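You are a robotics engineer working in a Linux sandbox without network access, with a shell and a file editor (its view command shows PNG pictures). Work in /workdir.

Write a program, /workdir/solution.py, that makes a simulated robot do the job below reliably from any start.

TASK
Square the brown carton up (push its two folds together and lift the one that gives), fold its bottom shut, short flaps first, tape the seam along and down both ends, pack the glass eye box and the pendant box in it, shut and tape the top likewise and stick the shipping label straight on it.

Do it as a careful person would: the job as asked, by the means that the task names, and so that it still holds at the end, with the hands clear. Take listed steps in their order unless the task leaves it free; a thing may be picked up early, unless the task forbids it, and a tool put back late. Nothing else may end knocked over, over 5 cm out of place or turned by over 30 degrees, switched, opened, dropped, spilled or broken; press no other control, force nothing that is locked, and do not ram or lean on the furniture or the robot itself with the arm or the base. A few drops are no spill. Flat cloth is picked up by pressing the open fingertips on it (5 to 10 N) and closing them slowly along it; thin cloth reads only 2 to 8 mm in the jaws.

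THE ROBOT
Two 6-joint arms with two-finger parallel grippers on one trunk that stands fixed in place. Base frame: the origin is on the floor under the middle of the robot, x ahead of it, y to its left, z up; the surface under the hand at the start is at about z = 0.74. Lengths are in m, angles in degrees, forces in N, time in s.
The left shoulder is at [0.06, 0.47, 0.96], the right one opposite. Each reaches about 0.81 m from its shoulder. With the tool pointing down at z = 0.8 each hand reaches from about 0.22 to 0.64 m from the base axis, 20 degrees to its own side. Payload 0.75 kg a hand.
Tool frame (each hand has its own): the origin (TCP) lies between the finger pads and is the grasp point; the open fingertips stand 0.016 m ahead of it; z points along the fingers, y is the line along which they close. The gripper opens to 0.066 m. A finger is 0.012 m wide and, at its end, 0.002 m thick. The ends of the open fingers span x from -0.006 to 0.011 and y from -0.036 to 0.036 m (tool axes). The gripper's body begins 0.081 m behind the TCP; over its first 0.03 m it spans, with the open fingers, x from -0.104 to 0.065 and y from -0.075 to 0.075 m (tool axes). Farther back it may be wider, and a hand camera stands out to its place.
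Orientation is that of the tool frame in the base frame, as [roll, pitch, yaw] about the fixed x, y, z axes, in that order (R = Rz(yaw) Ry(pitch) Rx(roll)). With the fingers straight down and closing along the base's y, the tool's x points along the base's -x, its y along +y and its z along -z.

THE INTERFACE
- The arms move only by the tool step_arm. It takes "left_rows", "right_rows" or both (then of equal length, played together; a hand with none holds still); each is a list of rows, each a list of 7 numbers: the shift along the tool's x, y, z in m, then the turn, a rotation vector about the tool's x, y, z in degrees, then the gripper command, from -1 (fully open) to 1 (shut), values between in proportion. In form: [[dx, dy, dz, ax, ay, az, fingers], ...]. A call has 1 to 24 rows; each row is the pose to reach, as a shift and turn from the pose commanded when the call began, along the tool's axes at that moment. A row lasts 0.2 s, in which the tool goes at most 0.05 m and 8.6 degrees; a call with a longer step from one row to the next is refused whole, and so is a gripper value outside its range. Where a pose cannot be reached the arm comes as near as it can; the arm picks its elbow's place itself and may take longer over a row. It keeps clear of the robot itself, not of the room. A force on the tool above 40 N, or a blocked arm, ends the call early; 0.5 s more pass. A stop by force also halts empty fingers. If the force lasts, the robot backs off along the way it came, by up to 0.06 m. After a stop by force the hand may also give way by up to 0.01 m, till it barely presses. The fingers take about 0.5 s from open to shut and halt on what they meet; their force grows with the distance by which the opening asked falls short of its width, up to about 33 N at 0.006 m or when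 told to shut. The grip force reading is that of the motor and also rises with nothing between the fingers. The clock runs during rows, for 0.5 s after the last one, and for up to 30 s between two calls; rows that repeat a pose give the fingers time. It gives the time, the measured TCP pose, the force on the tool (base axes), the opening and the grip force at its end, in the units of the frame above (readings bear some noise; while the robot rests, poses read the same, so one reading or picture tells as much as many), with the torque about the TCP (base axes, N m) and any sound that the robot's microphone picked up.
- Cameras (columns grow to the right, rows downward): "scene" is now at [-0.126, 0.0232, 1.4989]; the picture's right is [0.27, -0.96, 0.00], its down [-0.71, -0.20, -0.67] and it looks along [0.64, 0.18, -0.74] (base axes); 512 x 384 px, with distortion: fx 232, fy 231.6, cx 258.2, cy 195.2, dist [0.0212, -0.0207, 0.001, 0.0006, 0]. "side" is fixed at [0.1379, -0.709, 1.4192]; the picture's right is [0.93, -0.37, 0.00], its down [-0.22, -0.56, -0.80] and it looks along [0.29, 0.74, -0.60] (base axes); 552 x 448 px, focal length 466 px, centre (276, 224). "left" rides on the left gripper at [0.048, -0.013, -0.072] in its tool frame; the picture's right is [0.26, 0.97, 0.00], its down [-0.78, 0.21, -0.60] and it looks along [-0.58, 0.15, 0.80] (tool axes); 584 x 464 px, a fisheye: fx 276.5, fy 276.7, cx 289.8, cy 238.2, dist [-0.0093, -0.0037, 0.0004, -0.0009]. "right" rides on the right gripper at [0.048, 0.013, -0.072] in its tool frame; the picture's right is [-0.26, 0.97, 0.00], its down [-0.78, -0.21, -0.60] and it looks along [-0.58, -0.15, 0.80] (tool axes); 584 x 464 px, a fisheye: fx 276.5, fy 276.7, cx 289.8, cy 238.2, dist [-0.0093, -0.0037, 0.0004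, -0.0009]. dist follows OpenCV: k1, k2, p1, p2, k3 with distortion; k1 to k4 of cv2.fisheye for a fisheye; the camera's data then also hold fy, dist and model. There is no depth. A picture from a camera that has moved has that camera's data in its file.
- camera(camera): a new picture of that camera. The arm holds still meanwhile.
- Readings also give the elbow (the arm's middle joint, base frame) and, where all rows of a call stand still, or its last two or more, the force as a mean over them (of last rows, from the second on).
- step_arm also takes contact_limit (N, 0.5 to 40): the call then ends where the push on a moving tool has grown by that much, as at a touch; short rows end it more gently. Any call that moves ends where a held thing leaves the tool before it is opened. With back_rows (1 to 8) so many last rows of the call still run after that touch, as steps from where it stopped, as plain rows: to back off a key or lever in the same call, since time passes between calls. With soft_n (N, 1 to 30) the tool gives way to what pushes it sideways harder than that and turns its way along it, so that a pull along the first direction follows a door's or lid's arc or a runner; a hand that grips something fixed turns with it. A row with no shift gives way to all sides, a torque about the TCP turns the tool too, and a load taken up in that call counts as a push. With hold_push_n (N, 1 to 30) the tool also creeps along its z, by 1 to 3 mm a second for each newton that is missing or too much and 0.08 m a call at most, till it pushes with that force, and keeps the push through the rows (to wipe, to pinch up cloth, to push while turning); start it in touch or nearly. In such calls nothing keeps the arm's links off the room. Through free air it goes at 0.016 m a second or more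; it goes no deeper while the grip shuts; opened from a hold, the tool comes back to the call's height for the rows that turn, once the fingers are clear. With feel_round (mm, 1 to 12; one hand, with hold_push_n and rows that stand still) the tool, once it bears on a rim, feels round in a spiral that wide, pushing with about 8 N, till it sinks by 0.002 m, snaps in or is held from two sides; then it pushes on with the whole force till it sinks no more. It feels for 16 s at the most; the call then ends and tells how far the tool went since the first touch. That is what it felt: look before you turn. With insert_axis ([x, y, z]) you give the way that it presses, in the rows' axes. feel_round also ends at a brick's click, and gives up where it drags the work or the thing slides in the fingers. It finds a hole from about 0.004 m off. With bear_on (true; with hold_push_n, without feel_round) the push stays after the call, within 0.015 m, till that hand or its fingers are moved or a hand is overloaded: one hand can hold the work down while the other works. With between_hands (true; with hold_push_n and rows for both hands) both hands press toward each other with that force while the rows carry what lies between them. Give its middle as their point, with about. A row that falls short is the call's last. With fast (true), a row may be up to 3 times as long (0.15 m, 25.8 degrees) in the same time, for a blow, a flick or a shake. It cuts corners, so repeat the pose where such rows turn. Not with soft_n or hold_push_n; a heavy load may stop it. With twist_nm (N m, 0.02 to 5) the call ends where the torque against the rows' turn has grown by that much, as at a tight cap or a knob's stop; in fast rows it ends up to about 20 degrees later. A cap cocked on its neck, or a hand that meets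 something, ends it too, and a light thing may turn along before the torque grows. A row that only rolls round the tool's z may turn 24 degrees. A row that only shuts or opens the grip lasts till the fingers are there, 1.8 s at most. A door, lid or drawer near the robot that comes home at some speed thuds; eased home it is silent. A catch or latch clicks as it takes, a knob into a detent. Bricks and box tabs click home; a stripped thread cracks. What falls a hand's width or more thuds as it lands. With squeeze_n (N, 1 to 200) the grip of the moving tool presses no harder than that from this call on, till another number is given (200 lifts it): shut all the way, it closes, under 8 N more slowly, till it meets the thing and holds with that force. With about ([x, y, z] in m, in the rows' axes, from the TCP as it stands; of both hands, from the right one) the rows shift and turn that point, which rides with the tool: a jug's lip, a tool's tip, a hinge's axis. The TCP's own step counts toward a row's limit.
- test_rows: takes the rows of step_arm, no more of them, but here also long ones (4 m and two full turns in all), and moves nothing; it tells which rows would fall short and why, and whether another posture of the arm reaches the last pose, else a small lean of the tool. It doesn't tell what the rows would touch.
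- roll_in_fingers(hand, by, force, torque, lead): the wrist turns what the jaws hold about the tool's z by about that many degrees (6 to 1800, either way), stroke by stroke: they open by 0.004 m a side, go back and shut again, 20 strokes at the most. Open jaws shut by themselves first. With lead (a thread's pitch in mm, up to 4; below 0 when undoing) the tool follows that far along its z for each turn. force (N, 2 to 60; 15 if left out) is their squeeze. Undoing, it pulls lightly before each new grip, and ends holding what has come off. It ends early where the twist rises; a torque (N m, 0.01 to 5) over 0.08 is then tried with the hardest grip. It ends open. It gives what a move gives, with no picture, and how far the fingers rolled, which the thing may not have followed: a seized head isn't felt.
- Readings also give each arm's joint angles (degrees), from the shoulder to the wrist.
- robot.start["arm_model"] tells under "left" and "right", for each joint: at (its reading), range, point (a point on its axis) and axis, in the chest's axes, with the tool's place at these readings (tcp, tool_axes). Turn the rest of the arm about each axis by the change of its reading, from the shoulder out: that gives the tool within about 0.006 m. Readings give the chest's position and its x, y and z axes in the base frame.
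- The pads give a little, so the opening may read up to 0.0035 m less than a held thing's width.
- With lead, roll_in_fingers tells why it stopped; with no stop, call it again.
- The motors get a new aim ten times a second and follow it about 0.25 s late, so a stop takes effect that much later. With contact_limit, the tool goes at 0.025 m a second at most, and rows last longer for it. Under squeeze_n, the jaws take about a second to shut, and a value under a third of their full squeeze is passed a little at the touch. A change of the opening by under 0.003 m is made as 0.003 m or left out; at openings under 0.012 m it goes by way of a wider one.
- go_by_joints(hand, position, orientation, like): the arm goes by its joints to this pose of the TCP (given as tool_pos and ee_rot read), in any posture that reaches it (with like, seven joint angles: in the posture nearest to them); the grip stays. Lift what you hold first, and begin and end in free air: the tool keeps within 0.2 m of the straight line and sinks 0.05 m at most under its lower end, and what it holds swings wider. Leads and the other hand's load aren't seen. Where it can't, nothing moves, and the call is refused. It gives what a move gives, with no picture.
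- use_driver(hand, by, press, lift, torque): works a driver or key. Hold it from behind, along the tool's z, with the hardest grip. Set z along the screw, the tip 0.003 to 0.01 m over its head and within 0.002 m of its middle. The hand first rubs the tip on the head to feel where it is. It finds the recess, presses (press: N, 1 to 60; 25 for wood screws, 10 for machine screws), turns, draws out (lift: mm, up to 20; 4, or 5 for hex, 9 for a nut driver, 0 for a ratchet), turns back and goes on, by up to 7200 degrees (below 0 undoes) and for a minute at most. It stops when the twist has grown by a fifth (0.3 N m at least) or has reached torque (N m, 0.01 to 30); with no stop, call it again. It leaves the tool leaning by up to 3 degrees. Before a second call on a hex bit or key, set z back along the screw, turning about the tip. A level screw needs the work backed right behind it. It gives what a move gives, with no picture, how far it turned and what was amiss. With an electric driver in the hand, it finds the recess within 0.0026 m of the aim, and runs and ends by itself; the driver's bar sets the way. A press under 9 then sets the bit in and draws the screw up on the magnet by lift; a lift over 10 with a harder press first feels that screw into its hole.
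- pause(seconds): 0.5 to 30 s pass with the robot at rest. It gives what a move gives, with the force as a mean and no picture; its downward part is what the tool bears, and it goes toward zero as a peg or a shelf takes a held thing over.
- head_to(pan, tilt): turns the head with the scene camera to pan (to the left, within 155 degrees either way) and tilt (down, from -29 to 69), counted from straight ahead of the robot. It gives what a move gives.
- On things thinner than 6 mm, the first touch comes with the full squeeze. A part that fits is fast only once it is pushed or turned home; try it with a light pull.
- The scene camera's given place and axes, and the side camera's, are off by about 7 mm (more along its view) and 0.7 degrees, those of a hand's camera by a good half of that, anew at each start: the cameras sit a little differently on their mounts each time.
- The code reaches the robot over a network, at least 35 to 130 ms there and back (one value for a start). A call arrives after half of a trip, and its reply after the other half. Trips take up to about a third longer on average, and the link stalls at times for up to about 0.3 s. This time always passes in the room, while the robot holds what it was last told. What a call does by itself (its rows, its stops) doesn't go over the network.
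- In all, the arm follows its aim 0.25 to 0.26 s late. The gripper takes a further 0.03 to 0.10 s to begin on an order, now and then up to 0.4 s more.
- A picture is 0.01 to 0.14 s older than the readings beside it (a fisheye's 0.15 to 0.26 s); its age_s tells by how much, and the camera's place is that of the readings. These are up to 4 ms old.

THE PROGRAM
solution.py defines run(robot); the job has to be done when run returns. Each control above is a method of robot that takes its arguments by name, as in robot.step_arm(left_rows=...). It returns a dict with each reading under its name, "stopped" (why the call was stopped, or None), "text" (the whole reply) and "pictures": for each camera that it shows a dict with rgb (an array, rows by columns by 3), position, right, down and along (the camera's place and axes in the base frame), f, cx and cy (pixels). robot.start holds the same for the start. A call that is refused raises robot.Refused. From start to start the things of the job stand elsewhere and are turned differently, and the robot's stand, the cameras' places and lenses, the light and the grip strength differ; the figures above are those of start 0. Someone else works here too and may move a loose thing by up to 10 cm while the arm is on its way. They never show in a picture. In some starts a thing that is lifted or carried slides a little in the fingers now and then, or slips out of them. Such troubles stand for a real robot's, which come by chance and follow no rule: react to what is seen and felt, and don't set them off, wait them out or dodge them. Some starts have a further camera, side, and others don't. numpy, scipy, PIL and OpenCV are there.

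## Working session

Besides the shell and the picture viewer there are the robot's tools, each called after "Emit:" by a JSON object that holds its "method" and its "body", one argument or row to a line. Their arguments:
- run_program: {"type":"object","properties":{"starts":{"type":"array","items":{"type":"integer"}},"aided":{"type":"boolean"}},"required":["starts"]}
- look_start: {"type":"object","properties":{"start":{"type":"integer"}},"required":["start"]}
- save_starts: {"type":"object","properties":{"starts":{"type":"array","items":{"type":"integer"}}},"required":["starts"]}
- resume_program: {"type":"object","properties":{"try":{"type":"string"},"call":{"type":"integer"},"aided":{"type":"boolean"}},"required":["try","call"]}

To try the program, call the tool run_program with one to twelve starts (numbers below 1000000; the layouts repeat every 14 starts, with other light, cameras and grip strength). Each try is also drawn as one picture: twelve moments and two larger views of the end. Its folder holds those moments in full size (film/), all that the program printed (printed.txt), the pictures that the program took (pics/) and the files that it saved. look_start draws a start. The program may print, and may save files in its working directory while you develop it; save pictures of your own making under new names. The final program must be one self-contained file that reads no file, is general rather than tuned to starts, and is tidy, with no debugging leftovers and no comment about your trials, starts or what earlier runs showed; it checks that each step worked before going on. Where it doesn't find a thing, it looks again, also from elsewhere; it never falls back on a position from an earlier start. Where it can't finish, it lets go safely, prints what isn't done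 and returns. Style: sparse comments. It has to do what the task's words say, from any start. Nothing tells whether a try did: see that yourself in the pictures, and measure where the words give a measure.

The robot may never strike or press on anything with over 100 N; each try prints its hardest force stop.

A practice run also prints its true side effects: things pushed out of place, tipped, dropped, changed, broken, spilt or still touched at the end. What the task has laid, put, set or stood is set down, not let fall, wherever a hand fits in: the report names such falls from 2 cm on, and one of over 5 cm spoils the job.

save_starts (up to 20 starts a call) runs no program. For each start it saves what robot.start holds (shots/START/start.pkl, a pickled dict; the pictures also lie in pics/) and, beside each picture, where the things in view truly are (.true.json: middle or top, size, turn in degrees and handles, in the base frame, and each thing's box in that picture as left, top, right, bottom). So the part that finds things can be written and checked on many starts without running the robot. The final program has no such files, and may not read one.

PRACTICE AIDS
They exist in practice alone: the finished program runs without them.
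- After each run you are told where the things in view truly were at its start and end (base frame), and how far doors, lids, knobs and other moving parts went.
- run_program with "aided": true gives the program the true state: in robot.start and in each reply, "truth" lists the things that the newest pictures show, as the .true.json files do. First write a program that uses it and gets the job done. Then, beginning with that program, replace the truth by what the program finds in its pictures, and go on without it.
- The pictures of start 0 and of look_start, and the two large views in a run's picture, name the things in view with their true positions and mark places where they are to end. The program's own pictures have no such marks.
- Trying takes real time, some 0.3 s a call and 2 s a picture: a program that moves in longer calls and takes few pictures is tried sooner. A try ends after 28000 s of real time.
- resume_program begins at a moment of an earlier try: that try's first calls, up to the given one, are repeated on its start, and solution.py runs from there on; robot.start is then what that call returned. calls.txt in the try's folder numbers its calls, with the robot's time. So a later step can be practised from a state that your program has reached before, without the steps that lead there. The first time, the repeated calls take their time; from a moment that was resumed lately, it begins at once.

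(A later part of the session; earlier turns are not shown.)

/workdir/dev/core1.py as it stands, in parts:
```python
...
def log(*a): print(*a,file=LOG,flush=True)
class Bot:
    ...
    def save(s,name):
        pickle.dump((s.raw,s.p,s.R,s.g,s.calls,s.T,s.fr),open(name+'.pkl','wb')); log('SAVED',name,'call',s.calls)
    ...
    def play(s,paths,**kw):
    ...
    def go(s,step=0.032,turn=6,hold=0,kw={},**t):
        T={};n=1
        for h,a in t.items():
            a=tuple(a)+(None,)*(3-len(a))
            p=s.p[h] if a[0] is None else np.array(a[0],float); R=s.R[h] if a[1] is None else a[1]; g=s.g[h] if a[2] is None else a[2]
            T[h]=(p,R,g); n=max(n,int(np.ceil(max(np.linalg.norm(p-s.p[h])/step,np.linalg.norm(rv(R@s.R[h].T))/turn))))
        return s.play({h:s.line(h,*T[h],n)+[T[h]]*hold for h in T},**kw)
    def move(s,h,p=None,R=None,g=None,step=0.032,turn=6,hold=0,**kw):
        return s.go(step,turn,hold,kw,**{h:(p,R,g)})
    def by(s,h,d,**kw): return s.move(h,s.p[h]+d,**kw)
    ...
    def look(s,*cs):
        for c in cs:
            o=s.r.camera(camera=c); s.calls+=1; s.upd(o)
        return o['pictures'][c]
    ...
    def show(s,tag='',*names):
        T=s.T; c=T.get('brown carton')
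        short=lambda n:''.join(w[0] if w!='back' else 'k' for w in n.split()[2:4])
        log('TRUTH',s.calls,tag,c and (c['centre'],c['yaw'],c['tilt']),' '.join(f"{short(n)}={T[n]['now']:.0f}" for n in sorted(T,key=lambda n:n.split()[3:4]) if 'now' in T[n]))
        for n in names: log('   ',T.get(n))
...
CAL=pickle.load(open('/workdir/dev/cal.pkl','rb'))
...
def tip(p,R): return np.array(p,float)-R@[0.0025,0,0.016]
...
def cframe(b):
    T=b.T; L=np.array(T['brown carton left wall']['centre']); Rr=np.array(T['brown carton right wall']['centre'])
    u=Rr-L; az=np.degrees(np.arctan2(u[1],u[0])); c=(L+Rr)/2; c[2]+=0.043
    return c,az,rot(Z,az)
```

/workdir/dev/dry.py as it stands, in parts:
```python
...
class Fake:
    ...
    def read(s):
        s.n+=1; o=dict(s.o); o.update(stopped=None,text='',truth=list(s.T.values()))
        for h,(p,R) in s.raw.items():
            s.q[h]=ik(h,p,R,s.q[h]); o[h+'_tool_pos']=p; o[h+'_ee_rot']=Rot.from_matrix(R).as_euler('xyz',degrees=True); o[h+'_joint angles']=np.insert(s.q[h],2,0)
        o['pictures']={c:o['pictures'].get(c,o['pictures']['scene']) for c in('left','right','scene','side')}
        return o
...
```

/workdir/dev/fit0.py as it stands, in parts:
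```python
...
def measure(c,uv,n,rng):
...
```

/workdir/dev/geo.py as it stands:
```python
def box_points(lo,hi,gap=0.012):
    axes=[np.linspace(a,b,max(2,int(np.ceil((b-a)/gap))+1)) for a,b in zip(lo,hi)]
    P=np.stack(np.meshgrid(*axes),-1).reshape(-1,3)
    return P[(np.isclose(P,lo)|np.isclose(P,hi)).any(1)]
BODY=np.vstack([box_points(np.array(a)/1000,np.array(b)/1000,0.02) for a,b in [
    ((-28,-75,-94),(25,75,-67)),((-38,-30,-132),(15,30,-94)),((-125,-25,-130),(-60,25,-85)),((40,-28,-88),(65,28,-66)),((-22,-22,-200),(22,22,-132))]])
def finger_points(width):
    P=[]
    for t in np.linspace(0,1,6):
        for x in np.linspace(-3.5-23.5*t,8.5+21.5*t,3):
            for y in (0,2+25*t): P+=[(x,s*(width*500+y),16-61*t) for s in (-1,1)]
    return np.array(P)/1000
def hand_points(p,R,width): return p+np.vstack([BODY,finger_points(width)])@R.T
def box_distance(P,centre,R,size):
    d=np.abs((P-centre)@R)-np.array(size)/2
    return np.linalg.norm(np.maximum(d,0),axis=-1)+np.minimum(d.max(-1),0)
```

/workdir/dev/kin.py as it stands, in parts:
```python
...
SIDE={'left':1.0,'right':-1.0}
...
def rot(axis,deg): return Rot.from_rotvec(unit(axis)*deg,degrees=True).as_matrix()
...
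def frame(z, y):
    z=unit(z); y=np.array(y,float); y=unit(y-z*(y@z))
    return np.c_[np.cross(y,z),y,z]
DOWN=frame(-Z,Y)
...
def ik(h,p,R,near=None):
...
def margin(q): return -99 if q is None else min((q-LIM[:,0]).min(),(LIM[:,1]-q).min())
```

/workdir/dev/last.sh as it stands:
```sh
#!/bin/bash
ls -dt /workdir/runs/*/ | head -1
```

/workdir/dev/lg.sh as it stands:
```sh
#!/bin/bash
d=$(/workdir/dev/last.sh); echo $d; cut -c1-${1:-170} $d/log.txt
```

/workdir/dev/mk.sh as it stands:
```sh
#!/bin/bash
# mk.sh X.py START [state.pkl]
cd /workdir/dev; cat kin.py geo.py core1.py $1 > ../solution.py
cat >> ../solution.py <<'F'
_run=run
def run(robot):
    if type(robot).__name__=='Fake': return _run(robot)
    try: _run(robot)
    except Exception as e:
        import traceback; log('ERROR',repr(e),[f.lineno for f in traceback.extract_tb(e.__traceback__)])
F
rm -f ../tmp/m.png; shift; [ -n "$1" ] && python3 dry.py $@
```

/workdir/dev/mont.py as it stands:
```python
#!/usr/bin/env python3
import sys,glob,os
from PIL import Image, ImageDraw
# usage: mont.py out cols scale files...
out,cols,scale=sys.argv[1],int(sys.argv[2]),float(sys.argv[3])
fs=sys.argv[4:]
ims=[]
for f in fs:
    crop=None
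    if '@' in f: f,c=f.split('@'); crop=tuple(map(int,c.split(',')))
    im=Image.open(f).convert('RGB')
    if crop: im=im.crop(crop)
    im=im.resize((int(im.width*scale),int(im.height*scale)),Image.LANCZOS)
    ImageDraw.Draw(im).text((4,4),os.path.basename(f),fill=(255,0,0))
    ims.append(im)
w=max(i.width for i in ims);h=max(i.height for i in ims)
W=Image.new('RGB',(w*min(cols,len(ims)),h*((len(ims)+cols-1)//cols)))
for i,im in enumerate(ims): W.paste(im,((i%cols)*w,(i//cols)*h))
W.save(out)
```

View /workdir/runs/027_start1/film.png

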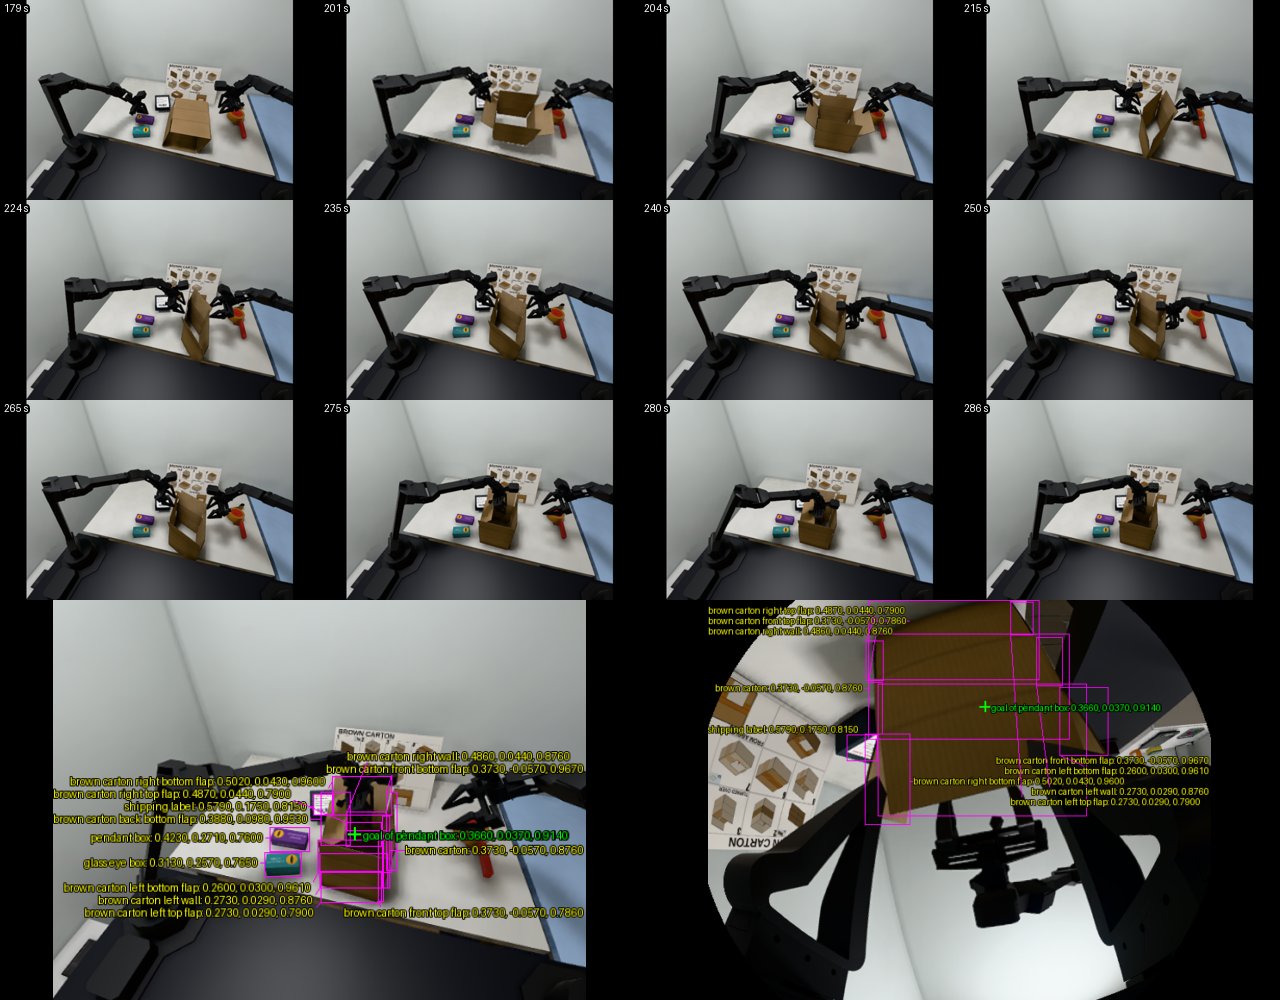

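```bash
cd /workdir && dev/lg.sh 130 | sed -n 1,22p; ls runs/027_start1/film; python3 dev/mont.py tmp/m.png 3 1.3 runs/027_start1/pics/{091,094,098}_scene.png@140,110,440,330
```

```text
/workdir/runs/027_start1/
TRUTH 68  ([0.279, -0.073, 0.879], -88.0, 91) lb=-41 fb=0 kb=-0 rb=-42 lt=1 ft=0 kt=0 rt=0 lw=91 kw=89 rw=91
69 206 l [0.425 0.073 0.974] e [ 4  7 -2] [0 1 1] F [-5  3 -1] w 52.4
69 206 r [ 0.435 -0.21   0.974] e [ 1 -3  0] [1 1 0] F [-4 -2 -1] w 52.4
70 207 l [0.439 0.116 1.009] e [ 6  8 -8] [0 2 1] F [ 0  0 -2] w 52.4
70 207 r [ 0.452 -0.251  1.009] e [ 1 -4 -4] [ 0  1 -1] F [ 0  0 -2] w 52.4
TRUTH 71  ([0.289, -0.064, 0.876], -87.0, 90) lb=-21 fb=0 kb=-0 rb=-21 lt=1 ft=0 kt=0 rt=0 lw=87 kw=93 rw=87
[ 0.383 -0.063  0.919] -87.32457334397085
72 210 l [0.375 0.105 1.045] e [ 5  6 -5] [1 1 1] F [ 4 -2  0] w 66.1
72 210 r [ 0.391 -0.231  1.045] e [ 0 -5 -3] [0 1 0] F [4 1 0] w 66.1
73 212 l [0.375 0.105 0.965] e [3 7 2] [0 1 0] F [1 0 1] w 66.1
73 212 r [ 0.391 -0.231  0.965] e [-1 -4  1] [0 0 0] F [1 0 2] w 66.1
SAVED ready call 73
74 215 l [0.379 0.027 0.984] e [ 5  8 -2] [0 1 0] F [-4  5  1] w 66.1
74 215 r [ 0.387 -0.153  0.984] e [ 1 -6  0] [ 0  0 -1] F [-3 -3  0] w 66.1
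TRUTH 75 30 ([0.279, -0.099, 0.876], -28.0, 90) lb=-10 fb=0 kb=-0 rb=-12 lt=1 ft=0 kt=0 rt=0 lw=46 kw=134 rw=46
76 219 l [ 0.38  -0.009  0.93 ] e [6 8 1] [0 0 1] F [1 1 2] w 66.1
76 219 r [ 0.386 -0.117  0.93 ] e [ 2 -5  1] [0 0 0] F [ 1 -1  2] w 66.1
TRUTH 77 92 ([0.278, -0.105, 0.876], -3.0, 90) lb=-15 fb=0 kb=0 rb=-15 lt=1 ft=0 kt=0 rt=0 lw=28 kw=152 rw=28
SAVED short90 call 77
79 224 l [0.38  0.003 1.003] e [ 5  7 -8] [1 1 0] F [ 0 -1 -3] w 66.1
79 224 r [ 0.386 -0.129  1.003] e [ 1 -4 -5] [0 1 0] F [ 1  0 -2] w 66.1
00_179s.png
01_201s.png
02_204s.png
03_215s.png
04_224s.png
05_235s.png
06_240s.png
07_250s.png
08_265s.png
09_275s.png
10_280s.png
11_286s.png
```

View /workdir/tmp/m.png

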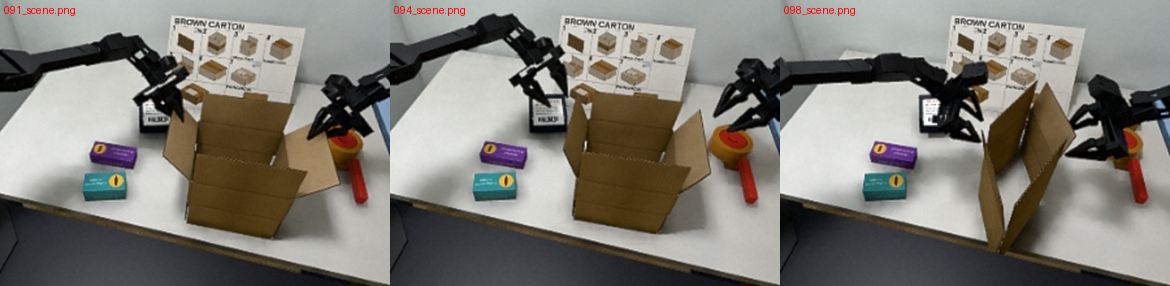

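```bash
cd /workdir
cat > dev/plan.py <<'E'
import numpy as np
exec(open('/workdir/dev/kin.py').read()); exec(open('/workdir/dev/geo.py').read())
def tool(az,tilt,roll=0): return rot(Z,az)@rot(Y,-tilt)@DOWN@rot(Z,roll)
HU,HV,FL=0.1068,0.0938,0.094
# flap name -> (inward direction in carton frame, half distance, hinge drop, half width)
FLAP={'L':(X,HU,-0.004,0.090),'R':(-X,HU,-0.004,0.090),'F':(Y,HV,0,0.105),'K':(-Y,HV,0,0.105)}
def flapframe(c,az,n,th):
    d,half,drop,w=FLAP[n]; Q=rot(Z,az); a=np.cross(Z,d); B=rot(a,th)
    return c+Q@(-d*half+Z*drop), Q@B@Z, Q@B@d, Q@a   # hinge mid, along flap, inner normal, hinge axis
def panels(c,az,ang):
    out={}
    for n,th in ang.items():
        o,e,nn,a=flapframe(c,az,n,th); out[n]=(o+e*FL/2,np.c_[e,nn,a],(FL,0.0035,2*FLAP[n][3]))
        o,e,nn,a=flapframe(c,az,n,0); out[n+'w']=(o-e*0.09,np.c_[e,nn,a],(0.18,0.0035,2*FLAP[n][3]))
    return out
def ikp(h,p,R):
    q=ik(h,p,R)
    if q is None: return None
    f=q*[1,1,1,1,-1,1]; f[[3,5]]=(f[[3,5]]+360)%360-180
    return q if q[4]>0 else f
def qual(h,p,R):
    q=ikp(h,p,R)
    if q is None: return -99
    return min(margin(q),q[4]-10,q[2]-25)
def clear(p,R,w,pan,skip=()):
    P=hand_points(p,R,w); return min((box_distance(P,*v).min(),k) for k,v in pan.items() if k not in skip)
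def pinch(c,az,n,th,s,lam,flip,r=0.078):
    o,e,nn,a=flapframe(c,az,n,th); v=rot(Z,az)@Y
    z=-e*np.cos(np.radians(lam))+v*np.sin(np.radians(lam)); y=np.cross(v,e)*flip
    return o+e*r+v*s,frame(z,y)
E
cat > tmp/s1.py <<'E'
exec(open('/workdir/dev/plan.py').read())
for h,n in(('left','L'),('right','R')):
  for name,c,az in(('yaw0',[0.40,0.0,0.919],-90),('yaw0',[0.38,0.04*SIDE[h],0.919],-90),('y50',[0.42,-0.07,0.919],-40),('y25',[0.41,-0.04,0.919],-65)):
    c=np.array(c); res=[]
    for s in(-0.06,-0.03,0,0.03,0.06):
      for lam in range(-45,76,15):
        for flip in(1,-1):
            best=-99
            for th in range(0,75,5):
                p,R=pinch(c,az,n,th,s,lam,flip); ang=dict(L=-15,R=-15,F=0,K=0); ang[n]=th
                if qual(h,p,R)<8 or clear(p,R,0.004,panels(c,az,ang),(n,))[0]<0.008: break
                best=th
            res.append((best,s,lam,flip))
    print(h,name,c,sorted(res)[::-1][:8])
E
python3 tmp/s1.py
```

```text
left yaw0 [0.4   0.    0.919] [(45, 0.06, 45, -1), (40, 0.03, 45, -1), (30, 0.06, 60, -1), (30, 0.03, 30, -1), (30, -0.03, 15, 1), (25, 0.06, 30, -1), (25, 0, 15, 1), (25, 0, 15, -1)]
left yaw0 [0.38  0.04  0.919] [(50, 0.06, 45, -1), (50, 0.03, 30, -1), (45, 0.06, 30, -1), (40, 0.03, 45, -1), (35, 0.03, 15, -1), (35, 0, 15, -1), (35, -0.03, 15, 1), (30, 0.06, 60, -1)]
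left y50 [ 0.42  -0.07   0.919] [(10, -0.03, -45, 1), (10, -0.06, -45, 1), (5, 0.03, -15, 1), (5, 0.03, -15, -1), (5, 0.03, -30, 1), (5, 0.03, -30, -1), (5, 0, -30, -1), (5, -0.03, -30, 1)]
left y25 [ 0.41  -0.04   0.919] [(25, 0.06, 60, -1), (20, 0.03, 60, -1), (15, 0.06, 45, -1), (15, 0.03, 45, -1), (10, 0.06, 30, -1), (10, 0.03, 30, -1), (10, 0, 30, 1), (10, -0.03, 30, 1)]
right yaw0 [0.4   0.    0.919] [(45, 0.06, 45, -1), (40, 0.03, 45, -1), (30, 0.06, 60, -1), (30, 0.03, 30, -1), (30, -0.03, 15, 1), (25, 0.06, 30, -1), (25, 0, 15, 1), (25, 0, 15, -1)]
right yaw0 [ 0.38  -0.04   0.919] [(50, 0.06, 45, -1), (50, 0.03, 30, -1), (45, 0.06, 30, -1), (40, 0.03, 45, -1), (35, 0.03, 15, -1), (35, 0, 15, -1), (35, -0.03, 15, 1), (30, 0.06, 60, -1)]
right y50 [ 0.42  -0.07   0.919] [(50, 0.06, 45, -1), (50, 0.06, 30, -1), (50, 0.03, 30, -1), (45, 0.03, 15, -1), (40, 0.03, 45, -1), (35, 0, 15, -1), (30, -0.03, 0, -1), (30, -0.06, -15, -1)]
right y25 [ 0.41  -0.04   0.919] [(50, 0.06, 45, -1), (50, 0.06, 30, -1), (50, 0.03, 30, -1), (40, 0.03, 45, -1), (40, 0.03, 15, -1), (40, -0.03, 0, 1), (35, 0, 15, -1), (35, -0.03, 15, 1)]
```

```bash
cd /workdir && cat > tmp/s2.py <<'E'
exec(open('/workdir/dev/plan.py').read())
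for th in(-20,-5,10):
  res=[]
  for s in(-0.06,-0.03,0,0.03,0.05):
    for lam in range(-45,76,10):
      v=[]
      for t in np.linspace(0,1,5):
        c=np.array([0.38+0.04*t,-0.07,0.925]); az=-90+50*t
        p,R=pinch(c,az,'L',th if t>0.4 else -22,s,lam,-1)
        v.append(min(qual('left',p,R),1000*clear(p,R,0.004,panels(c,az,dict(L=th,R=0,F=0,K=0)),('L',))[0]))
      res.append((round(min(v)),s,lam))
  print(th,sorted(res)[::-1][:8])
for s,lam in((0.05,40),(0.05,35),(0.04,35)):
  print(s,lam,[round(qual('right',*pinch(np.array([0.38+0.04*t,-0.07,0.925]),-90+50*t,'R',-20,s,lam,-1))) for t in np.linspace(0,1,5)])
  c=np.array([0.42,-0.07,0.919])
  for th in(30,45,50,55):
    p,R=pinch(c,-40,'R',th,s,lam,-1); print(th,round(qual('right',p,R)),clear(p,R,0.004,panels(c,-40,dict(L=-10,R=th,F=0,K=0)),('R',)),[round(1000*np.linalg.norm(hand_points(p,R,0.004)[:,None]-hand_points(*pinch(c,-40,'L',tl,0,15,-1),0.004),axis=-1).min()) for tl in(-35,-20,-5)])
E
python3 tmp/s2.py
```

```text
-20 [(47, 0.03, 5), (47, 0, 5), (47, 0, -5), (46, -0.03, -5), (42, 0.03, 15), (41, -0.03, -15), (40, 0.03, -5), (40, 0, -15)]
-5 [(27, 0.05, 5), (27, 0, -15), (27, -0.03, -15), (26, 0.03, -5), (26, 0, -5), (25, 0.03, 5), (24, 0, -25), (23, 0.05, 15)]
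10 [(-99, 0.05, 75), (-99, 0.05, 65), (-99, 0.05, 55), (-99, 0.05, 45), (-99, 0.05, 35), (-99, 0.05, 25), (-99, 0.05, 15), (-99, 0.05, 5)]
0.05 40 [17, 13, 19, 31, 39]
30 24 (np.float64(0.02908424269409898), 'K') [102, 63, 25]
45 30 (np.float64(0.028372593479066278), 'F') [46, 14, 2]
50 33 (np.float64(0.017974826338361685), 'F') [37, 15, 4]
55 36 (np.float64(0.007634520874818978), 'F') [38, 15, 4]
0.05 35 [20, 20, 27, 38, 36]
30 32 (np.float64(0.030005744863371812), 'K') [100, 61, 23]
45 36 (np.float64(0.030005744863371805), 'K') [37, 3, 3]
50 39 (np.float64(0.017919943130716633), 'K') [23, 5, 4]
55 38 (np.float64(0.0026195834065026002), 'K') [24, 3, 3]
0.04 35 [20, 20, 27, 37, 38]
30 31 (np.float64(0.028330390722323413), 'F') [101, 61, 24]
45 36 (np.float64(0.028330390722323427), 'F') [39, 7, 4]
50 38 (np.float64(0.021343584686653285), 'K') [27, 7, 3]
55 40 (np.float64(0.007320838353703604), 'K') [28, 8, 4]
```

```bash
cd /workdir && sed -n '4,16p' dev/plan.py > tmp/pp.txt && python3 - <<'E'
src=open('/workdir/dev/plan.py').read()
i=src.index('HU,HV')
open('/workdir/dev/core2.py','w').write(src[i:]+'''
def angles(b):
    g=lambda n,w: b.T['brown carton %s %s flap'%(n,w)]['now']
    w='bottom' if b.T['brown carton front bottom flap']['centre'][2]>b.T['brown carton front top flap']['centre'][2] else 'top'
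    return dict(L=g('left',w),R=g('right',w),F=g('front',w),K=g('back',w))
def check(b,c,az,ang,tag=''):
    pan=panels(c,az,ang); out=[]
    for h in SIDE:
        P=hand_points(b.p[h],b.R[h],0.033*(1-b.g[h]))
        out+=[f'{h[0]}-{k}:{d*1000:.0f}' for k,v in pan.items() if (d:=box_distance(P,*v).min())<0.008]
    log('CHECK',tag,*out)
def press(c,az,n,th,r,s,R,g=1,off=0.003):
    o,e,nn,a=flapframe(c,az,n,th); side=rot(Z,az)@(Y if n in 'LR' else X)
    return tip(o+e*r+side*s-nn*off,R),R,g
''')
E
sed -i 's/cat kin.py geo.py core1.py \$1/cat kin.py geo.py core1.py core2.py $1/' dev/mk.sh
cat > dev/e9.py <<'E'
def run(robot):
    b=Bot(robot,CAL[1],'/workdir/runs/025_start1/down.pkl'); b.show()
    c,az,Q=cframe(b); c[2]=0.919
    def both(c,az,tl,tr,g,gl=(0.02,5),gr=(0.05,38)):
        return dict(left=(*pinch(c,az,'L',tl,*gl,-1),g),right=(*pinch(c,az,'R',tr,*gr,-1),g))
    def see(tag): b.look('scene'); b.show(tag); log('   ',cframe(b)[:2])
    b.go(hold=2,**both(c,az,-30,-30,-0.5,(0.05,-18),(0.05,-18))); b.go(**both(c,az,-22,-22,-0.5)); see('free')
    b.go(hold=4,**both(c,az,-22,-22,1))
    goal=np.array([0.42,-0.07,0.919]); P=[both(c+(goal-c)*t+Z*0.008*min(1,4*t,4-4*t),az+(-40-az)*t,-22-12*t,-22+22*t,1) for t in np.linspace(0,1,20)[1:]]
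    b.play({h:[p[h] for p in P] for h in SIDE}); see('yaw'); c,az=goal,-40; Q=rot(Z,az)
    b.play({'right':[both(c,az,-34,t,1)['right'] for t in np.linspace(0,48,12)]}); see('pre'); check(b,c,az,dict(L=-34,R=48,F=0,K=0))
    b.move('right',*both(c,az,-34,25,1)['right']); b.move('right',g=-0.6,hold=2); b.by('right',-0.05*b.R['right'][:,2]); see('rel'); b.save('prefold')
    Rr=Q@tool(90,10); Rl=Q@tool(0,45); Rr0=Q@rot(Y,20)@tool(90,10)
    b.move('right',*press(c,az,'R',25,0.125,-0.035,Rr0,off=0.02)); b.move('right',*press(c,az,'R',25,0.07,-0.035,Rr0,off=0.02))
    b.play({'right':[press(c,az,'R',t,0.07,-0.035,Q@rot(Y,20*(95-t)/75)@tool(90,10)) for t in np.linspace(20,95,14)]}); see('R90'); check(b,c,az,dict(L=-34,R=95,F=0,K=0))
    b.move('left',*both(c,az,-3,0,1)['left']); b.move('left',*both(c,az,-10,0,-0.6)['left'],hold=2); b.by('left',-0.045*b.R['left'][:,2]); see('Lfree'); check(b,c,az,dict(L=-10,R=95,F=0,K=0))
    b.move('left',*press(c,az,'L',-10,0.125,0.03,Rl,off=0.03)); b.move('left',*press(c,az,'L',-10,0.07,0.03,Rl,off=0.025))
    b.play({'left':[press(c,az,'L',t,0.07-0.01*max(0,t/95),0.03,Rl) for t in np.linspace(-15,95,18)]}); see('L90'); check(b,c,az,dict(L=95,R=95,F=0,K=0))
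    b.save('short')
E
dev/mk.sh e9.py 1 025_start1/down.pkl; grep CHECK tmp/dry/log.txt
```

```text
dry ok
CHECK  l-L:-2 r-R:-2
CHECK  l-L:-2 r-R:0 r-F:2
CHECK  r-R:0 r-F:2
CHECK  l-L:-0 l-K:6 r-R:0 r-F:2
```

```bash
cd /workdir && sed -i 's/-0\.035/-0.025/g; s/tool(90,10)/tool(90,5)/g' dev/e9.py && python3 - <<'E'
s=open('/workdir/dev/e9.py').read()
s+='''    # straddle
    p0=b.p['right']; P=[]
    for t in np.linspace(0,1,8):
        R=Q@rot(Y,6*np.sin(np.pi*t)**0.5)@tool(90,5); w=0.066*t
        P.append((tip(c+Q@[0.037-0.002*t,-0.025,-0.006],R)-R[:,1]*np.sign(R[:,1]@Q[:,0])*w/2,R,1-2*t))
    b.play({'right':P+[P[-1]]*2}); see('straddle'); check(b,c,az,dict(L=93,R=93,F=0,K=0))
    RK=Q@rot(X,-15)@tool(0,45)
    b.by('left',Q@[-0.04,0,0.12]); b.move('left',*press(c,az,'K',0,0.125,-0.06,RK,off=0.025)); b.move('left',*press(c,az,'K',0,0.07,-0.06,RK,off=0.025)); check(b,c,az,dict(L=93,R=93,F=0,K=0))
    b.play({'left':[press(c,az,'K',t,0.07,-0.06,Q@rot(X,-15*(90-t)/90)@tool(0,45)) for t in np.linspace(-5,91,16)]}); see('K90'); check(b,c,az,dict(L=93,R=93,F=0,K=90))
    b.save('K')
    RF=Q@tool(90,30)
    b.move('right',b.p['right']+[0,0,0.125],g=-1); b.move('right',*press(c,az,'F',0,0.125,0.05,RF,off=0.025)); b.move('right',*press(c,az,'F',0,0.07,0.05,RF,off=0.02)); see('F0'); check(b,c,az,dict(L=93,R=93,F=0,K=90))
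    b.play({'right':[press(c,az,'F',t,0.07,0.05,RF) for t in np.linspace(-5,91,16)]}); see('F90'); check(b,c,az,dict(L=93,R=93,F=90,K=90))
    b.save('F')
'''
open('/workdir/dev/e9.py','w').write(s)
E
dev/mk.sh e9.py 1 025_start1/down.pkl; grep CHECK tmp/dry/log.txt
```

```text
93 both hands -4
95 both hands 1
98 both hands 0
100 both hands -9
dry ok
CHECK  l-L:-2 r-R:-2
CHECK  l-L:-2 r-R:1 r-F:-1
CHECK  r-R:1 r-F:-1
CHECK  l-L:-0 l-K:6 r-R:1 r-F:-1
CHECK  l-L:-1 l-K:6 r-L:-0 r-R:-1 r-F:-1
CHECK  r-L:-0 r-R:-1 r-F:-1
CHECK  l-L:2 l-K:0 r-L:-0 r-R:-1 r-F:-1
CHECK  l-L:2 l-K:0
CHECK  l-L:2 l-K:0 r-R:4 r-F:-1
```

```bash
cd /workdir && sed -i "s/Rl=Q@tool(0,45)/Rl=Q@tool(0,55)/; s/,0\.03,Rl/,0.012,Rl/g; s/0\.07-0\.01\*max/0.07-0.02*max/; s/@tool(0,45)/@tool(0,55)/g; s/-0\.06,/-0.07,/g; s/,0\.05,RF/,0.06,RF/g; s/Q@\[-0.04,0,0.12\]/Q@[-0.06,0,0.11]/" dev/e9.py; dev/mk.sh e9.py 1 025_start1/down.pkl; grep CHECK tmp/dry/log.txt
```

```text
98 left j6 9
100 both hands -2
dry ok
CHECK  l-L:-2 r-R:-2
CHECK  l-L:-2 r-R:1 r-F:-1
CHECK  r-R:1 r-F:-1
CHECK  l-L:-2 l-Lw:8 l-K:6 r-R:1 r-F:-1
CHECK  l-L:-1 l-Lw:8 l-K:6 r-L:-0 r-R:-1 r-F:-1
CHECK  r-L:-0 r-R:-1 r-F:-1
CHECK  l-L:1 l-K:-1 r-L:-0 r-R:-1 r-F:-1
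CHECK  l-L:1 l-K:-1
CHECK  l-L:1 l-K:-1 r-R:3 r-F:-1
```

```bash
cd /workdir && sed -i "s/b.move('right',b.p\['right'\]+\[0,0,0.125\],g=-1)/b.move('right',b.p['right']+Q@[0.03,0,0.02],g=0); b.move('right',b.p['right']+Q@[0.03,0,0.105],g=1)/; s/Q@rot(X,-15\*(90-t)\/90)@tool(0,55)/Q@rot(X,-15*(90-t)\/90)@tool(0,52)/" dev/e9.py; dev/mk.sh e9.py 1 025_start1/down.pkl
```

```text
dry ok
```

Emit:
{"method": "resume_program", "body": {
  "try": "025_start1",
  "call": 68,
  "aided": true
}}

```text
start 1: the program ran to its end; ended at 263 s after 38 calls; force stops 0; side effects: carton left bottom is still touched; carton front bottom is still touched; picture: runs/028_start1/film.png
truly, at the start (base frame, m): brown carton middle [0.39, -0.009, 0.742], turned -88.0 degrees; glass eye box middle [0.313, 0.257, 0.765], turned 107.0 degrees; brown carton inside top [0.352, -0.01, 0.836], turned -88.0 degrees; pendant box middle [0.423, 0.271, 0.76], turned -88.0 degrees; shipping label middle [0.579, 0.175, 0.815], turned -74.0 degrees; brown carton left bottom flap middle [0.303, 0.001, 0.749], turned to 0.0 degrees (shut 90.0, open 0.0); brown carton front bottom flap middle [0.299, -0.012, 0.742], turned to 0.0 degrees (shut 90.0, open 0.0); brown carton left wall middle [0.389, 0.004, 0.749], turned to 2.0 degrees (shut 90.0, open 0.0); brown carton back bottom flap middle [0.306, -0.197, 0.752], turned to 0.0 degrees (shut 90.0, open 0.0); brown carton back wall middle [0.396, -0.193, 0.752], turned to 178.0 degrees (shut 90.0, open 0.0); brown carton left top flap middle [0.475, 0.007, 0.749], turned to 0.0 degrees (shut 90.0, open 0.0); brown carton front top flap middle [0.48, -0.005, 0.742], turned to 0.0 degrees (shut 90.0, open 0.0); brown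 carton back top flap middle [0.486, -0.19, 0.752], turned to 0.0 degrees (shut 90.0, open 0.0); label feeder middle [0.604, 0.182, 0.777], turned -74.0 degrees
truly, at the end (base frame, m): brown carton middle [0.423, -0.106, 0.876], turned -29.0 degrees; glass eye box middle [0.313, 0.257, 0.765], turned 107.0 degrees; brown carton inside top [0.469, -0.024, 0.914], turned -29.0 degrees; pendant box middle [0.423, 0.271, 0.76], turned -88.0 degrees; shipping label middle [0.579, 0.175, 0.815], turned -74.0 degrees; brown carton left bottom flap middle [0.418, 0.003, 0.922], turned to 82.5 degrees (shut 90.0, open 0.0); brown carton front bottom flap middle [0.423, -0.105, 0.967], turned to 0.6 degrees (shut 90.0, open 0.0); brown carton left wall middle [0.378, 0.027, 0.876], turned to 87.9 degrees (shut 90.0, open 0.0); brown carton right bottom flap middle [0.538, -0.061, 0.951], turned to 41.8 degrees (shut 90.0, open 0.0); brown carton right wall middle [0.565, -0.077, 0.876], turned to 87.9 degrees (shut 90.0, open 0.0); brown carton left top flap middle [0.379, 0.027, 0.79], turned to 0.6 degrees (shut 90.0, open 0.0); brown carton back bottom flap middle [0.521, 0.057, 0.967], turned to -1.4 degrees (shut 90.0, open 0.0); brown carton front top flap middle [0.422, -0.106, 0.786], turned to -0.6 degrees (shut 90.0, open 0.0); brown carton back wall middle [0.52, 0.056, 0.876], turned to 92.1 degrees (shut 90.0, open 0.0); brown carton right top flap middle [0.565, -0.077, 0.79], turned to 0.0 degrees (shut 90.0, open 0.0); brown carton back top flap middle [0.52, 0.054, 0.786], turned to 2.3 degrees (shut 90.0, open 0.0)
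truly, parts that move: brown carton left bottom flap turns from 90 (shut) to 0 (open) degrees: 0 at the start, -41.1 to 88.2 on the way, 82.5 at the end; brown carton front bottom flap turns from 90 (shut) to 0 (open) degrees: 0 at the start, 0 to 3.1 on the way, 0.6 at the end; brown carton left wall turns from 90 (shut) to 0 (open) degrees: 2 at the start, 2 to 91.6 on the way, 87.9 at the end; brown carton back bottom flap turns from 90 (shut) to 0 (open) degrees: 0 at the start, -7.1 to 0 on the way, -1.4 at the end; brown carton back wall turns from 90 (shut) to 0 (open) degrees: 178 at the start, 88.4 to 178 on the way, 92.1 at the end; brown carton left top flap turns from 90 (shut) to 0 (open) degrees: 0 at the start, 0 to 0.7 on the way, 0.6 at the end; brown carton front top flap turns from 90 (shut) to 0 (open) degrees: 0 at the start, -0.6 to 1.9 on the way, -0.6 at the end; brown carton back top flap turns from 90 (shut) to 0 (open) degrees: 0 at the start, -0.1 to 2.3 on the way, 2.3 at the end
```

```bash
cd /workdir && dev/lg.sh 130; d=$(dev/last.sh); python3 dev/mont.py tmp/m.png 4 1.1 $(for f in $d/pics/*scene.png; do echo $f@160,110,440,310; done)
```

```text
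/workdir/runs/028_start1/
TRUTH 68  ([0.279, -0.073, 0.879], -88.0, 91) lb=-41 fb=0 kb=-0 rb=-42 lt=1 ft=0 kt=0 rt=0 lw=91 kw=89 rw=91
69 206 l [0.419 0.08  0.983] e [ 3  6 -1] [0 1 1] F [-6  3 -1] w 49.4
69 206 r [ 0.429 -0.212  0.983] e [ 1 -4 -4] [0 1 0] F [ 2  0 -2] w 49.4
70 208 l [0.389 0.069 0.987] e [ 5  5 -5] [0 1 1] F [ 5 -5  1] w 49.4
70 208 r [ 0.429 -0.202  0.987] e [ 0 -4 -4] [ 0  1 -1] F [3 2 0] w 49.4
TRUTH 71 free ([0.282, -0.069, 0.876], -87.0, 90) lb=-21 fb=0 kb=-0 rb=-21 lt=1 ft=0 kt=0 rt=0 lw=89 kw=91 rw=89
    (array([ 0.377 , -0.0665,  0.919 ]), np.float64(-87.31203103439643))
72 211 l [0.389 0.069 0.987] e [ 1  2 -3] [0 1 0] F [ 3 -5  0] w 2.7
72 211 r [ 0.429 -0.202  0.987] e [-3  0 -3] [1 1 0] F [2 4 1] w 2.7
73 215 l [0.318 0.042 0.98 ] e [4 6 1] [0 1 0] F [-1  4  0] w 2.7
73 215 r [ 0.534 -0.1    0.993] e [-3  0  0] [1 1 0] F [-5 -2  0] w 2.7
TRUTH 74 yaw ([0.359, -0.135, 0.876], -41.0, 90) lb=-32 fb=0 kb=-0 rb=-3 lt=1 ft=1 kt=-0 rt=0 lw=92 kw=88 rw=92
    (array([ 0.419 , -0.0625,  0.92  ]), np.float64(-41.38811499077703))
75 218 r [ 0.49  -0.063  0.967] e [-1  0  4] [1 0 0] F [1 1 2] w 2.7
TRUTH 76 pre ([0.358, -0.136, 0.876], -41.0, 90) lb=-32 fb=0 kb=-0 rb=45 lt=1 ft=2 kt=-0 rt=0 lw=91 kw=89 rw=91
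    (array([ 0.4185, -0.0635,  0.919 ]), np.float64(-41.211110122115365))
CHECK  l-L:-2 r-R:-2
77 220 r [ 0.509 -0.079  0.986] e [-3  2  0] [0 0 1] F [0 1 1] w 2.7
78 221 r [ 0.509 -0.079  0.986] e [ 2 -4  1] [0 0 0] F [-1 -1 -1] w 52.4
79 222 r [ 0.476 -0.092  1.021] e [ 0 -3 -6] [0 0 0] F [3 3 0] w 52.4
TRUTH 80 rel ([0.364, -0.13, 0.877], -36.0, 90) lb=-32 fb=0 kb=-0 rb=20 lt=1 ft=1 kt=0 rt=0 lw=87 kw=93 rw=87
    (array([ 0.424 , -0.0565,  0.92  ]), np.float64(-36.4411252609024))
SAVED prefold call 80
81 225 r [ 0.469 -0.13   1.041] e [0 0 0] [0 0 0] F [3 3 2] w 0.0 stopped in row 8 (right hand): the held thing left the tool;
82 226 r [ 0.482 -0.153  1.002] e [ 1 -2  1] [0 0 0] F [-5 -3 -3] w 0.0
83 229 r [ 0.433 -0.112  0.928] e [ 8 -6 22] [ 1 -2 -1] F [ 1 -2 18] w 0.0
TRUTH 84 R90 ([0.365, -0.128, 0.876], -36.0, 90) lb=-32 fb=0 kb=-7 rb=75 lt=1 ft=0 kt=1 rt=0 lw=86 kw=94 rw=86
    (array([ 0.425, -0.055,  0.919]), np.float64(-36.22494425552033))
CHECK  l-L:-2 r-R:1 r-F:-1
85 231 l [0.348 0.017 0.993] e [ 6 10 -2] [1 1 1] F [-4 11 -4] w 2.3
86 233 l [0.341 0.023 0.992] e [ 4  6 -3] [1 1 0] F [ 4 -7  1] w 52.4
87 234 l [0.332 0.025 1.036] e [ 5  6 -5] [1 1 0] F [ 0  0 -2] w 52.4
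TRUTH 88 Lfree ([0.366, -0.126, 0.876], -37.0, 90) lb=-11 fb=2 kb=-2 rb=84 lt=1 ft=-0 kt=1 rt=0 lw=88 kw=92 rw=88
    (array([ 0.4255, -0.052 ,  0.919 ]), np.float64(-36.81624992789543))
CHECK  r-R:1 r-F:-1
89 238 l [0.298 0.048 1.044] e [ 4  5 -3] [1 1 0] F [ 1 -4  0] w 0.0
90 239 l [0.309 0.039 0.991] e [3 7 2] [0 1 0] F [0 0 0] w 0.0
91 243 l [ 0.375 -0.017  0.925] e [ 4  4 12] [-1  0  0] F [1 0 8] w 0.0
TRUTH 92 L90 ([0.374, -0.117, 0.876], -48.0, 90) lb=85 fb=1 kb=-2 rb=87 lt=1 ft=2 kt=2 rt=0 lw=88 kw=92 rw=88
    (array([ 0.4465, -0.0565,  0.919 ]), np.float64(-48.03270261617698))
CHECK  l-L:-2 l-Lw:8 l-K:6 r-R:1 r-F:-1
SAVED short call 92
93 246 r [ 0.406 -0.09   0.929] e [ 12 -11   7] [ 0 -1 -1] F [6 0 6] w 65.4
TRUTH 94 straddle ([0.37, -0.113, 0.876], -49.0, 90) lb=88 fb=1 kb=-2 rb=89 lt=1 ft=1 kt=2 rt=0 lw=88 kw=92 rw=88
    (array([ 0.4435, -0.0535,  0.919 ]), np.float64(-48.78888987788465))
CHECK  l-L:-1 l-Lw:8 l-K:6 r-L:-0 r-R:-1 r-F:-1
95 247 l [0.329 0.022 1.035] e [ 5  5 -3] [1 1 0] F [ 2 -4  0] w 0.0
96 249 l [0.436 0.076 1.055] e [ 2  8 -2] [1 0 0] F [-4  3 -2] w 0.0
97 250 l [0.436 0.076 1.   ] e [2 7 2] [0 0 0] F [0 1 3] w 0.0
CHECK  r-L:-0 r-R:-1 r-F:-1
98 254 l [0.373 0.    0.933] e [4 6 3] [0 1 0] F [ 1 -1  2] w 0.0
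TRUTH 99 K90 ([0.366, -0.109, 0.876], -49.0, 90) lb=88 fb=1 kb=-2 rb=88 lt=1 ft=1 kt=1 rt=0 lw=88 kw=92 rw=88
    (array([ 0.4385, -0.049 ,  0.919 ]), np.float64(-48.61188500922299))
CHECK  l-L:1 l-K:-1 r-L:-0 r-R:-1 r-F:-1
SAVED K call 99
100 255 r [ 0.429 -0.109  0.949] e [-4  5  6] [1 0 0] F [-2 -1  0] w 33.8
101 256 r [ 0.452 -0.128  1.054] e [-1  0  2] [0 0 0] F [-5 -4 -3] w 0.0
102 258 r [ 0.386 -0.204  1.059] e [-1  0 -1] [0 0 0] F [3 2 1] w 0.0
103 259 r [ 0.389 -0.2    1.004] e [-1 -1  3] [0 0 0] F [0 0 1] w 0.0
TRUTH 104 F0 ([0.377, -0.114, 0.876], -46.0, 90) lb=86 fb=1 kb=-1 rb=42 lt=1 ft=0 kt=1 rt=0 lw=91 kw=89 rw=91
    (array([ 0.444, -0.047,  0.919]), np.float64(-46.13817700748818))
CHECK  l-L:1 l-K:-1
105 262 r [ 0.447 -0.131  0.936] e [ 1 -4  3] [0 0 0] F [ 0 -1  2] w 0.0
TRUTH 106 F90 ([0.423, -0.106, 0.876], -29.0, 90) lb=82 fb=1 kb=-1 rb=42 lt=1 ft=-1 kt=2 rt=0 lw=88 kw=92 rw=88
    (array([ 0.4715, -0.025 ,  0.919 ]), np.float64(-29.080612167882343))
CHECK  l-L:1 l-K:-1 r-R:3 r-F:-1
SAVED F call 106
```

View /workdir/tmp/m.png

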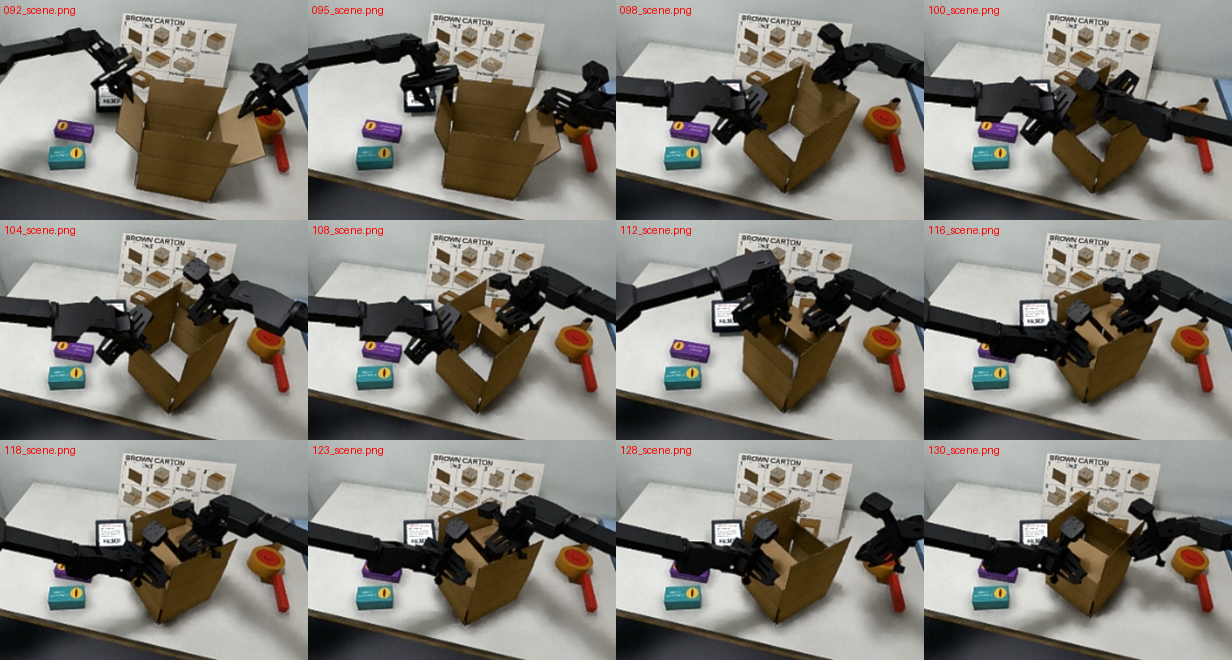

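```bash
cd /workdir
cat > dev/e10.py <<'E'
def run(robot):
    b=Bot(robot,CAL[1],'/workdir/runs/028_start1/short.pkl'); b.show()
    def see(tag): b.look('scene'); b.show(tag); log('   ',cframe(b)[:2]); return cframe(b)
    c,az,Q=cframe(b); P=[]
    for t in np.linspace(0,1,8):
        R=Q@rot(Y,6*np.sin(np.pi*t)**0.5)@tool(90,5); w=0.066*t
        P.append((tip(c+Q@[0.035,-0.025,-0.008],R)-R[:,1]*np.sign(R[:,1]@Q[:,0])*w/2,R,1-2*t))
    b.play({'right':P+[P[-1]]*2})
    b.by('left',Q@[-0.06,0,0.11]); c,az,Q=see('straddle')
    RK=Q@rot(X,-15)@tool(0,52)
    b.move('left',*press(c,az,'K',0,0.125,-0.07,RK,off=0.035)); b.move('left',*press(c,az,'K',0,0.07,-0.07,RK,off=0.035))
    b.play({'left':[press(c,az,'K',t,0.07,-0.07,Q@rot(X,-15*(90-t)/90)@tool(0,52)) for t in np.linspace(-15,92,16)]}); c,az,Q=see('K90')
    b.save('K')
    RF=Q@tool(90,30)
    b.move('right',b.p['right']+Q@[0.03,0,0.02],g=0); b.move('right',b.p['right']+Q@[0.03,0,0.105],g=1); c,az,Q=see('off')
    b.move('right',*press(c,az,'F',0,0.125,0.06,RF,off=0.035)); b.move('right',*press(c,az,'F',0,0.07,0.06,RF,off=0.035))
    b.play({'right':[press(c,az,'F',t,0.07,0.06,RF) for t in np.linspace(-15,92,16)]}); c,az,Q=see('F90')
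    b.save('F'); P=[]
    for t in np.linspace(0,1,8):
        R=Q@rot(X,-6*np.sin(np.pi*t)**0.5)@tool(0,52); w=0.066*t
        P.append((tip(c+Q@[-0.07,0.025+0.008*t,0.0],R)-R[:,1]*np.sign(R[:,1]@Q[:,1])*w/2,R,1-2*t))
    b.play({'left':P+[P[-1]]*2}); b.by('right',Q@[0,-0.06,0.1]); see('held'); b.save('held')
E
dev/mk.sh e10.py 1 028_start1/short.pkl
```

```text
98 left j6 9
103 right joint jump [38. 26. 54.  7. 90. -1.]
107 left joint jump [ 53.  21. 102. -18.   7.  21.]
107 left j6 6
dry ok
```

Emit:
{"method": "resume_program", "body": {
  "try": "028_start1",
  "call": 92,
  "aided": true
}}

```text
start 1: the program ran to its end; ended at 263 s after 15 calls; force stops 0; side effects: carton front bottom is still touched; picture: runs/029_start1/film.png
truly, at the start (base frame, m): brown carton middle [0.39, -0.009, 0.742], turned -88.0 degrees; glass eye box middle [0.313, 0.257, 0.765], turned 107.0 degrees; brown carton inside top [0.352, -0.01, 0.836], turned -88.0 degrees; pendant box middle [0.423, 0.271, 0.76], turned -88.0 degrees; shipping label middle [0.579, 0.175, 0.815], turned -74.0 degrees; brown carton left bottom flap middle [0.303, 0.001, 0.749], turned to 0.0 degrees (shut 90.0, open 0.0); brown carton front bottom flap middle [0.299, -0.012, 0.742], turned to 0.0 degrees (shut 90.0, open 0.0); brown carton left wall middle [0.389, 0.004, 0.749], turned to 2.0 degrees (shut 90.0, open 0.0); brown carton back bottom flap middle [0.306, -0.197, 0.752], turned to 0.0 degrees (shut 90.0, open 0.0); brown carton back wall middle [0.396, -0.193, 0.752], turned to 178.0 degrees (shut 90.0, open 0.0); brown carton left top flap middle [0.475, 0.007, 0.749], turned to 0.0 degrees (shut 90.0, open 0.0); brown carton front top flap middle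 [0.48, -0.005, 0.742], turned to 0.0 degrees (shut 90.0, open 0.0); brown carton back top flap middle [0.486, -0.19, 0.752], turned to 0.0 degrees (shut 90.0, open 0.0); label feeder middle [0.604, 0.182, 0.777], turned -74.0 degrees
truly, at the end (base frame, m): brown carton middle [0.48, -0.093, 0.876], turned -23.0 degrees; glass eye box middle [0.313, 0.257, 0.765], turned 107.0 degrees; brown carton inside top [0.516, -0.007, 0.914], turned -23.0 degrees; pendant box middle [0.423, 0.271, 0.76], turned -88.0 degrees; shipping label middle [0.579, 0.175, 0.815], turned -74.0 degrees; brown carton front bottom flap middle [0.48, -0.092, 0.967], turned to 1.6 degrees (shut 90.0, open 0.0); brown carton left bottom flap middle [0.463, 0.014, 0.919], turned to 85.7 degrees (shut 90.0, open 0.0); brown carton left wall middle [0.421, 0.034, 0.876], turned to 88.1 degrees (shut 90.0, open 0.0); brown carton right bottom flap middle [0.575, -0.03, 0.917], turned to 88.9 degrees (shut 90.0, open 0.0); brown carton back bottom flap middle [0.545, 0.046, 0.951], turned to 48.0 degrees (shut 90.0, open 0.0); brown carton left top flap middle [0.421, 0.034, 0.79], turned to 0.6 degrees (shut 90.0, open 0.0); brown carton front top flap middle [0.48, -0.093, 0.786], turned to 0.0 degrees (shut 90.0, open 0.0); brown carton back wall middle [0.558, 0.078, 0.876], turned to 91.9 degrees (shut 90.0, open 0.0); brown carton right wall middle [0.618, -0.049, 0.876], turned to 88.1 degrees (shut 90.0, open 0.0); brown carton back top flap middle [0.558, 0.076, 0.786], turned to 2.1 degrees (shut 90.0, open 0.0); brown carton right top flap middle [0.617, -0.049, 0.79], turned to 0.0 degrees (shut 90.0, open 0.0)
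truly, parts that move: brown carton left bottom flap turns from 90 (shut) to 0 (open) degrees: 0 at the start, -41.1 to 89.7 on the way, 85.7 at the end; brown carton front bottom flap turns from 90 (shut) to 0 (open) degrees: 0 at the start, 0 to 8 on the way, 1.6 at the end; brown carton left wall turns from 90 (shut) to 0 (open) degrees: 2 at the start, 2 to 91.6 on the way, 88.1 at the end; brown carton back bottom flap turns from 90 (shut) to 0 (open) degrees: 0 at the start, -7.1 to 89.4 on the way, 48 at the end; brown carton back wall turns from 90 (shut) to 0 (open) degrees: 178 at the start, 88.4 to 178 on the way, 91.9 at the end; brown carton left top flap turns from 90 (shut) to 0 (open) degrees: 0 at the start, 0 to 0.7 on the way, 0.6 at the end; brown carton front top flap turns from 90 (shut) to 0 (open) degrees: 0 at the start, -6.2 to 1.9 on the way, 0 at the end; brown carton back top flap turns from 90 (shut) to 0 (open) degrees: 0 at the start, -0.1 to 10.5 on the way, 2.1 at the end
```

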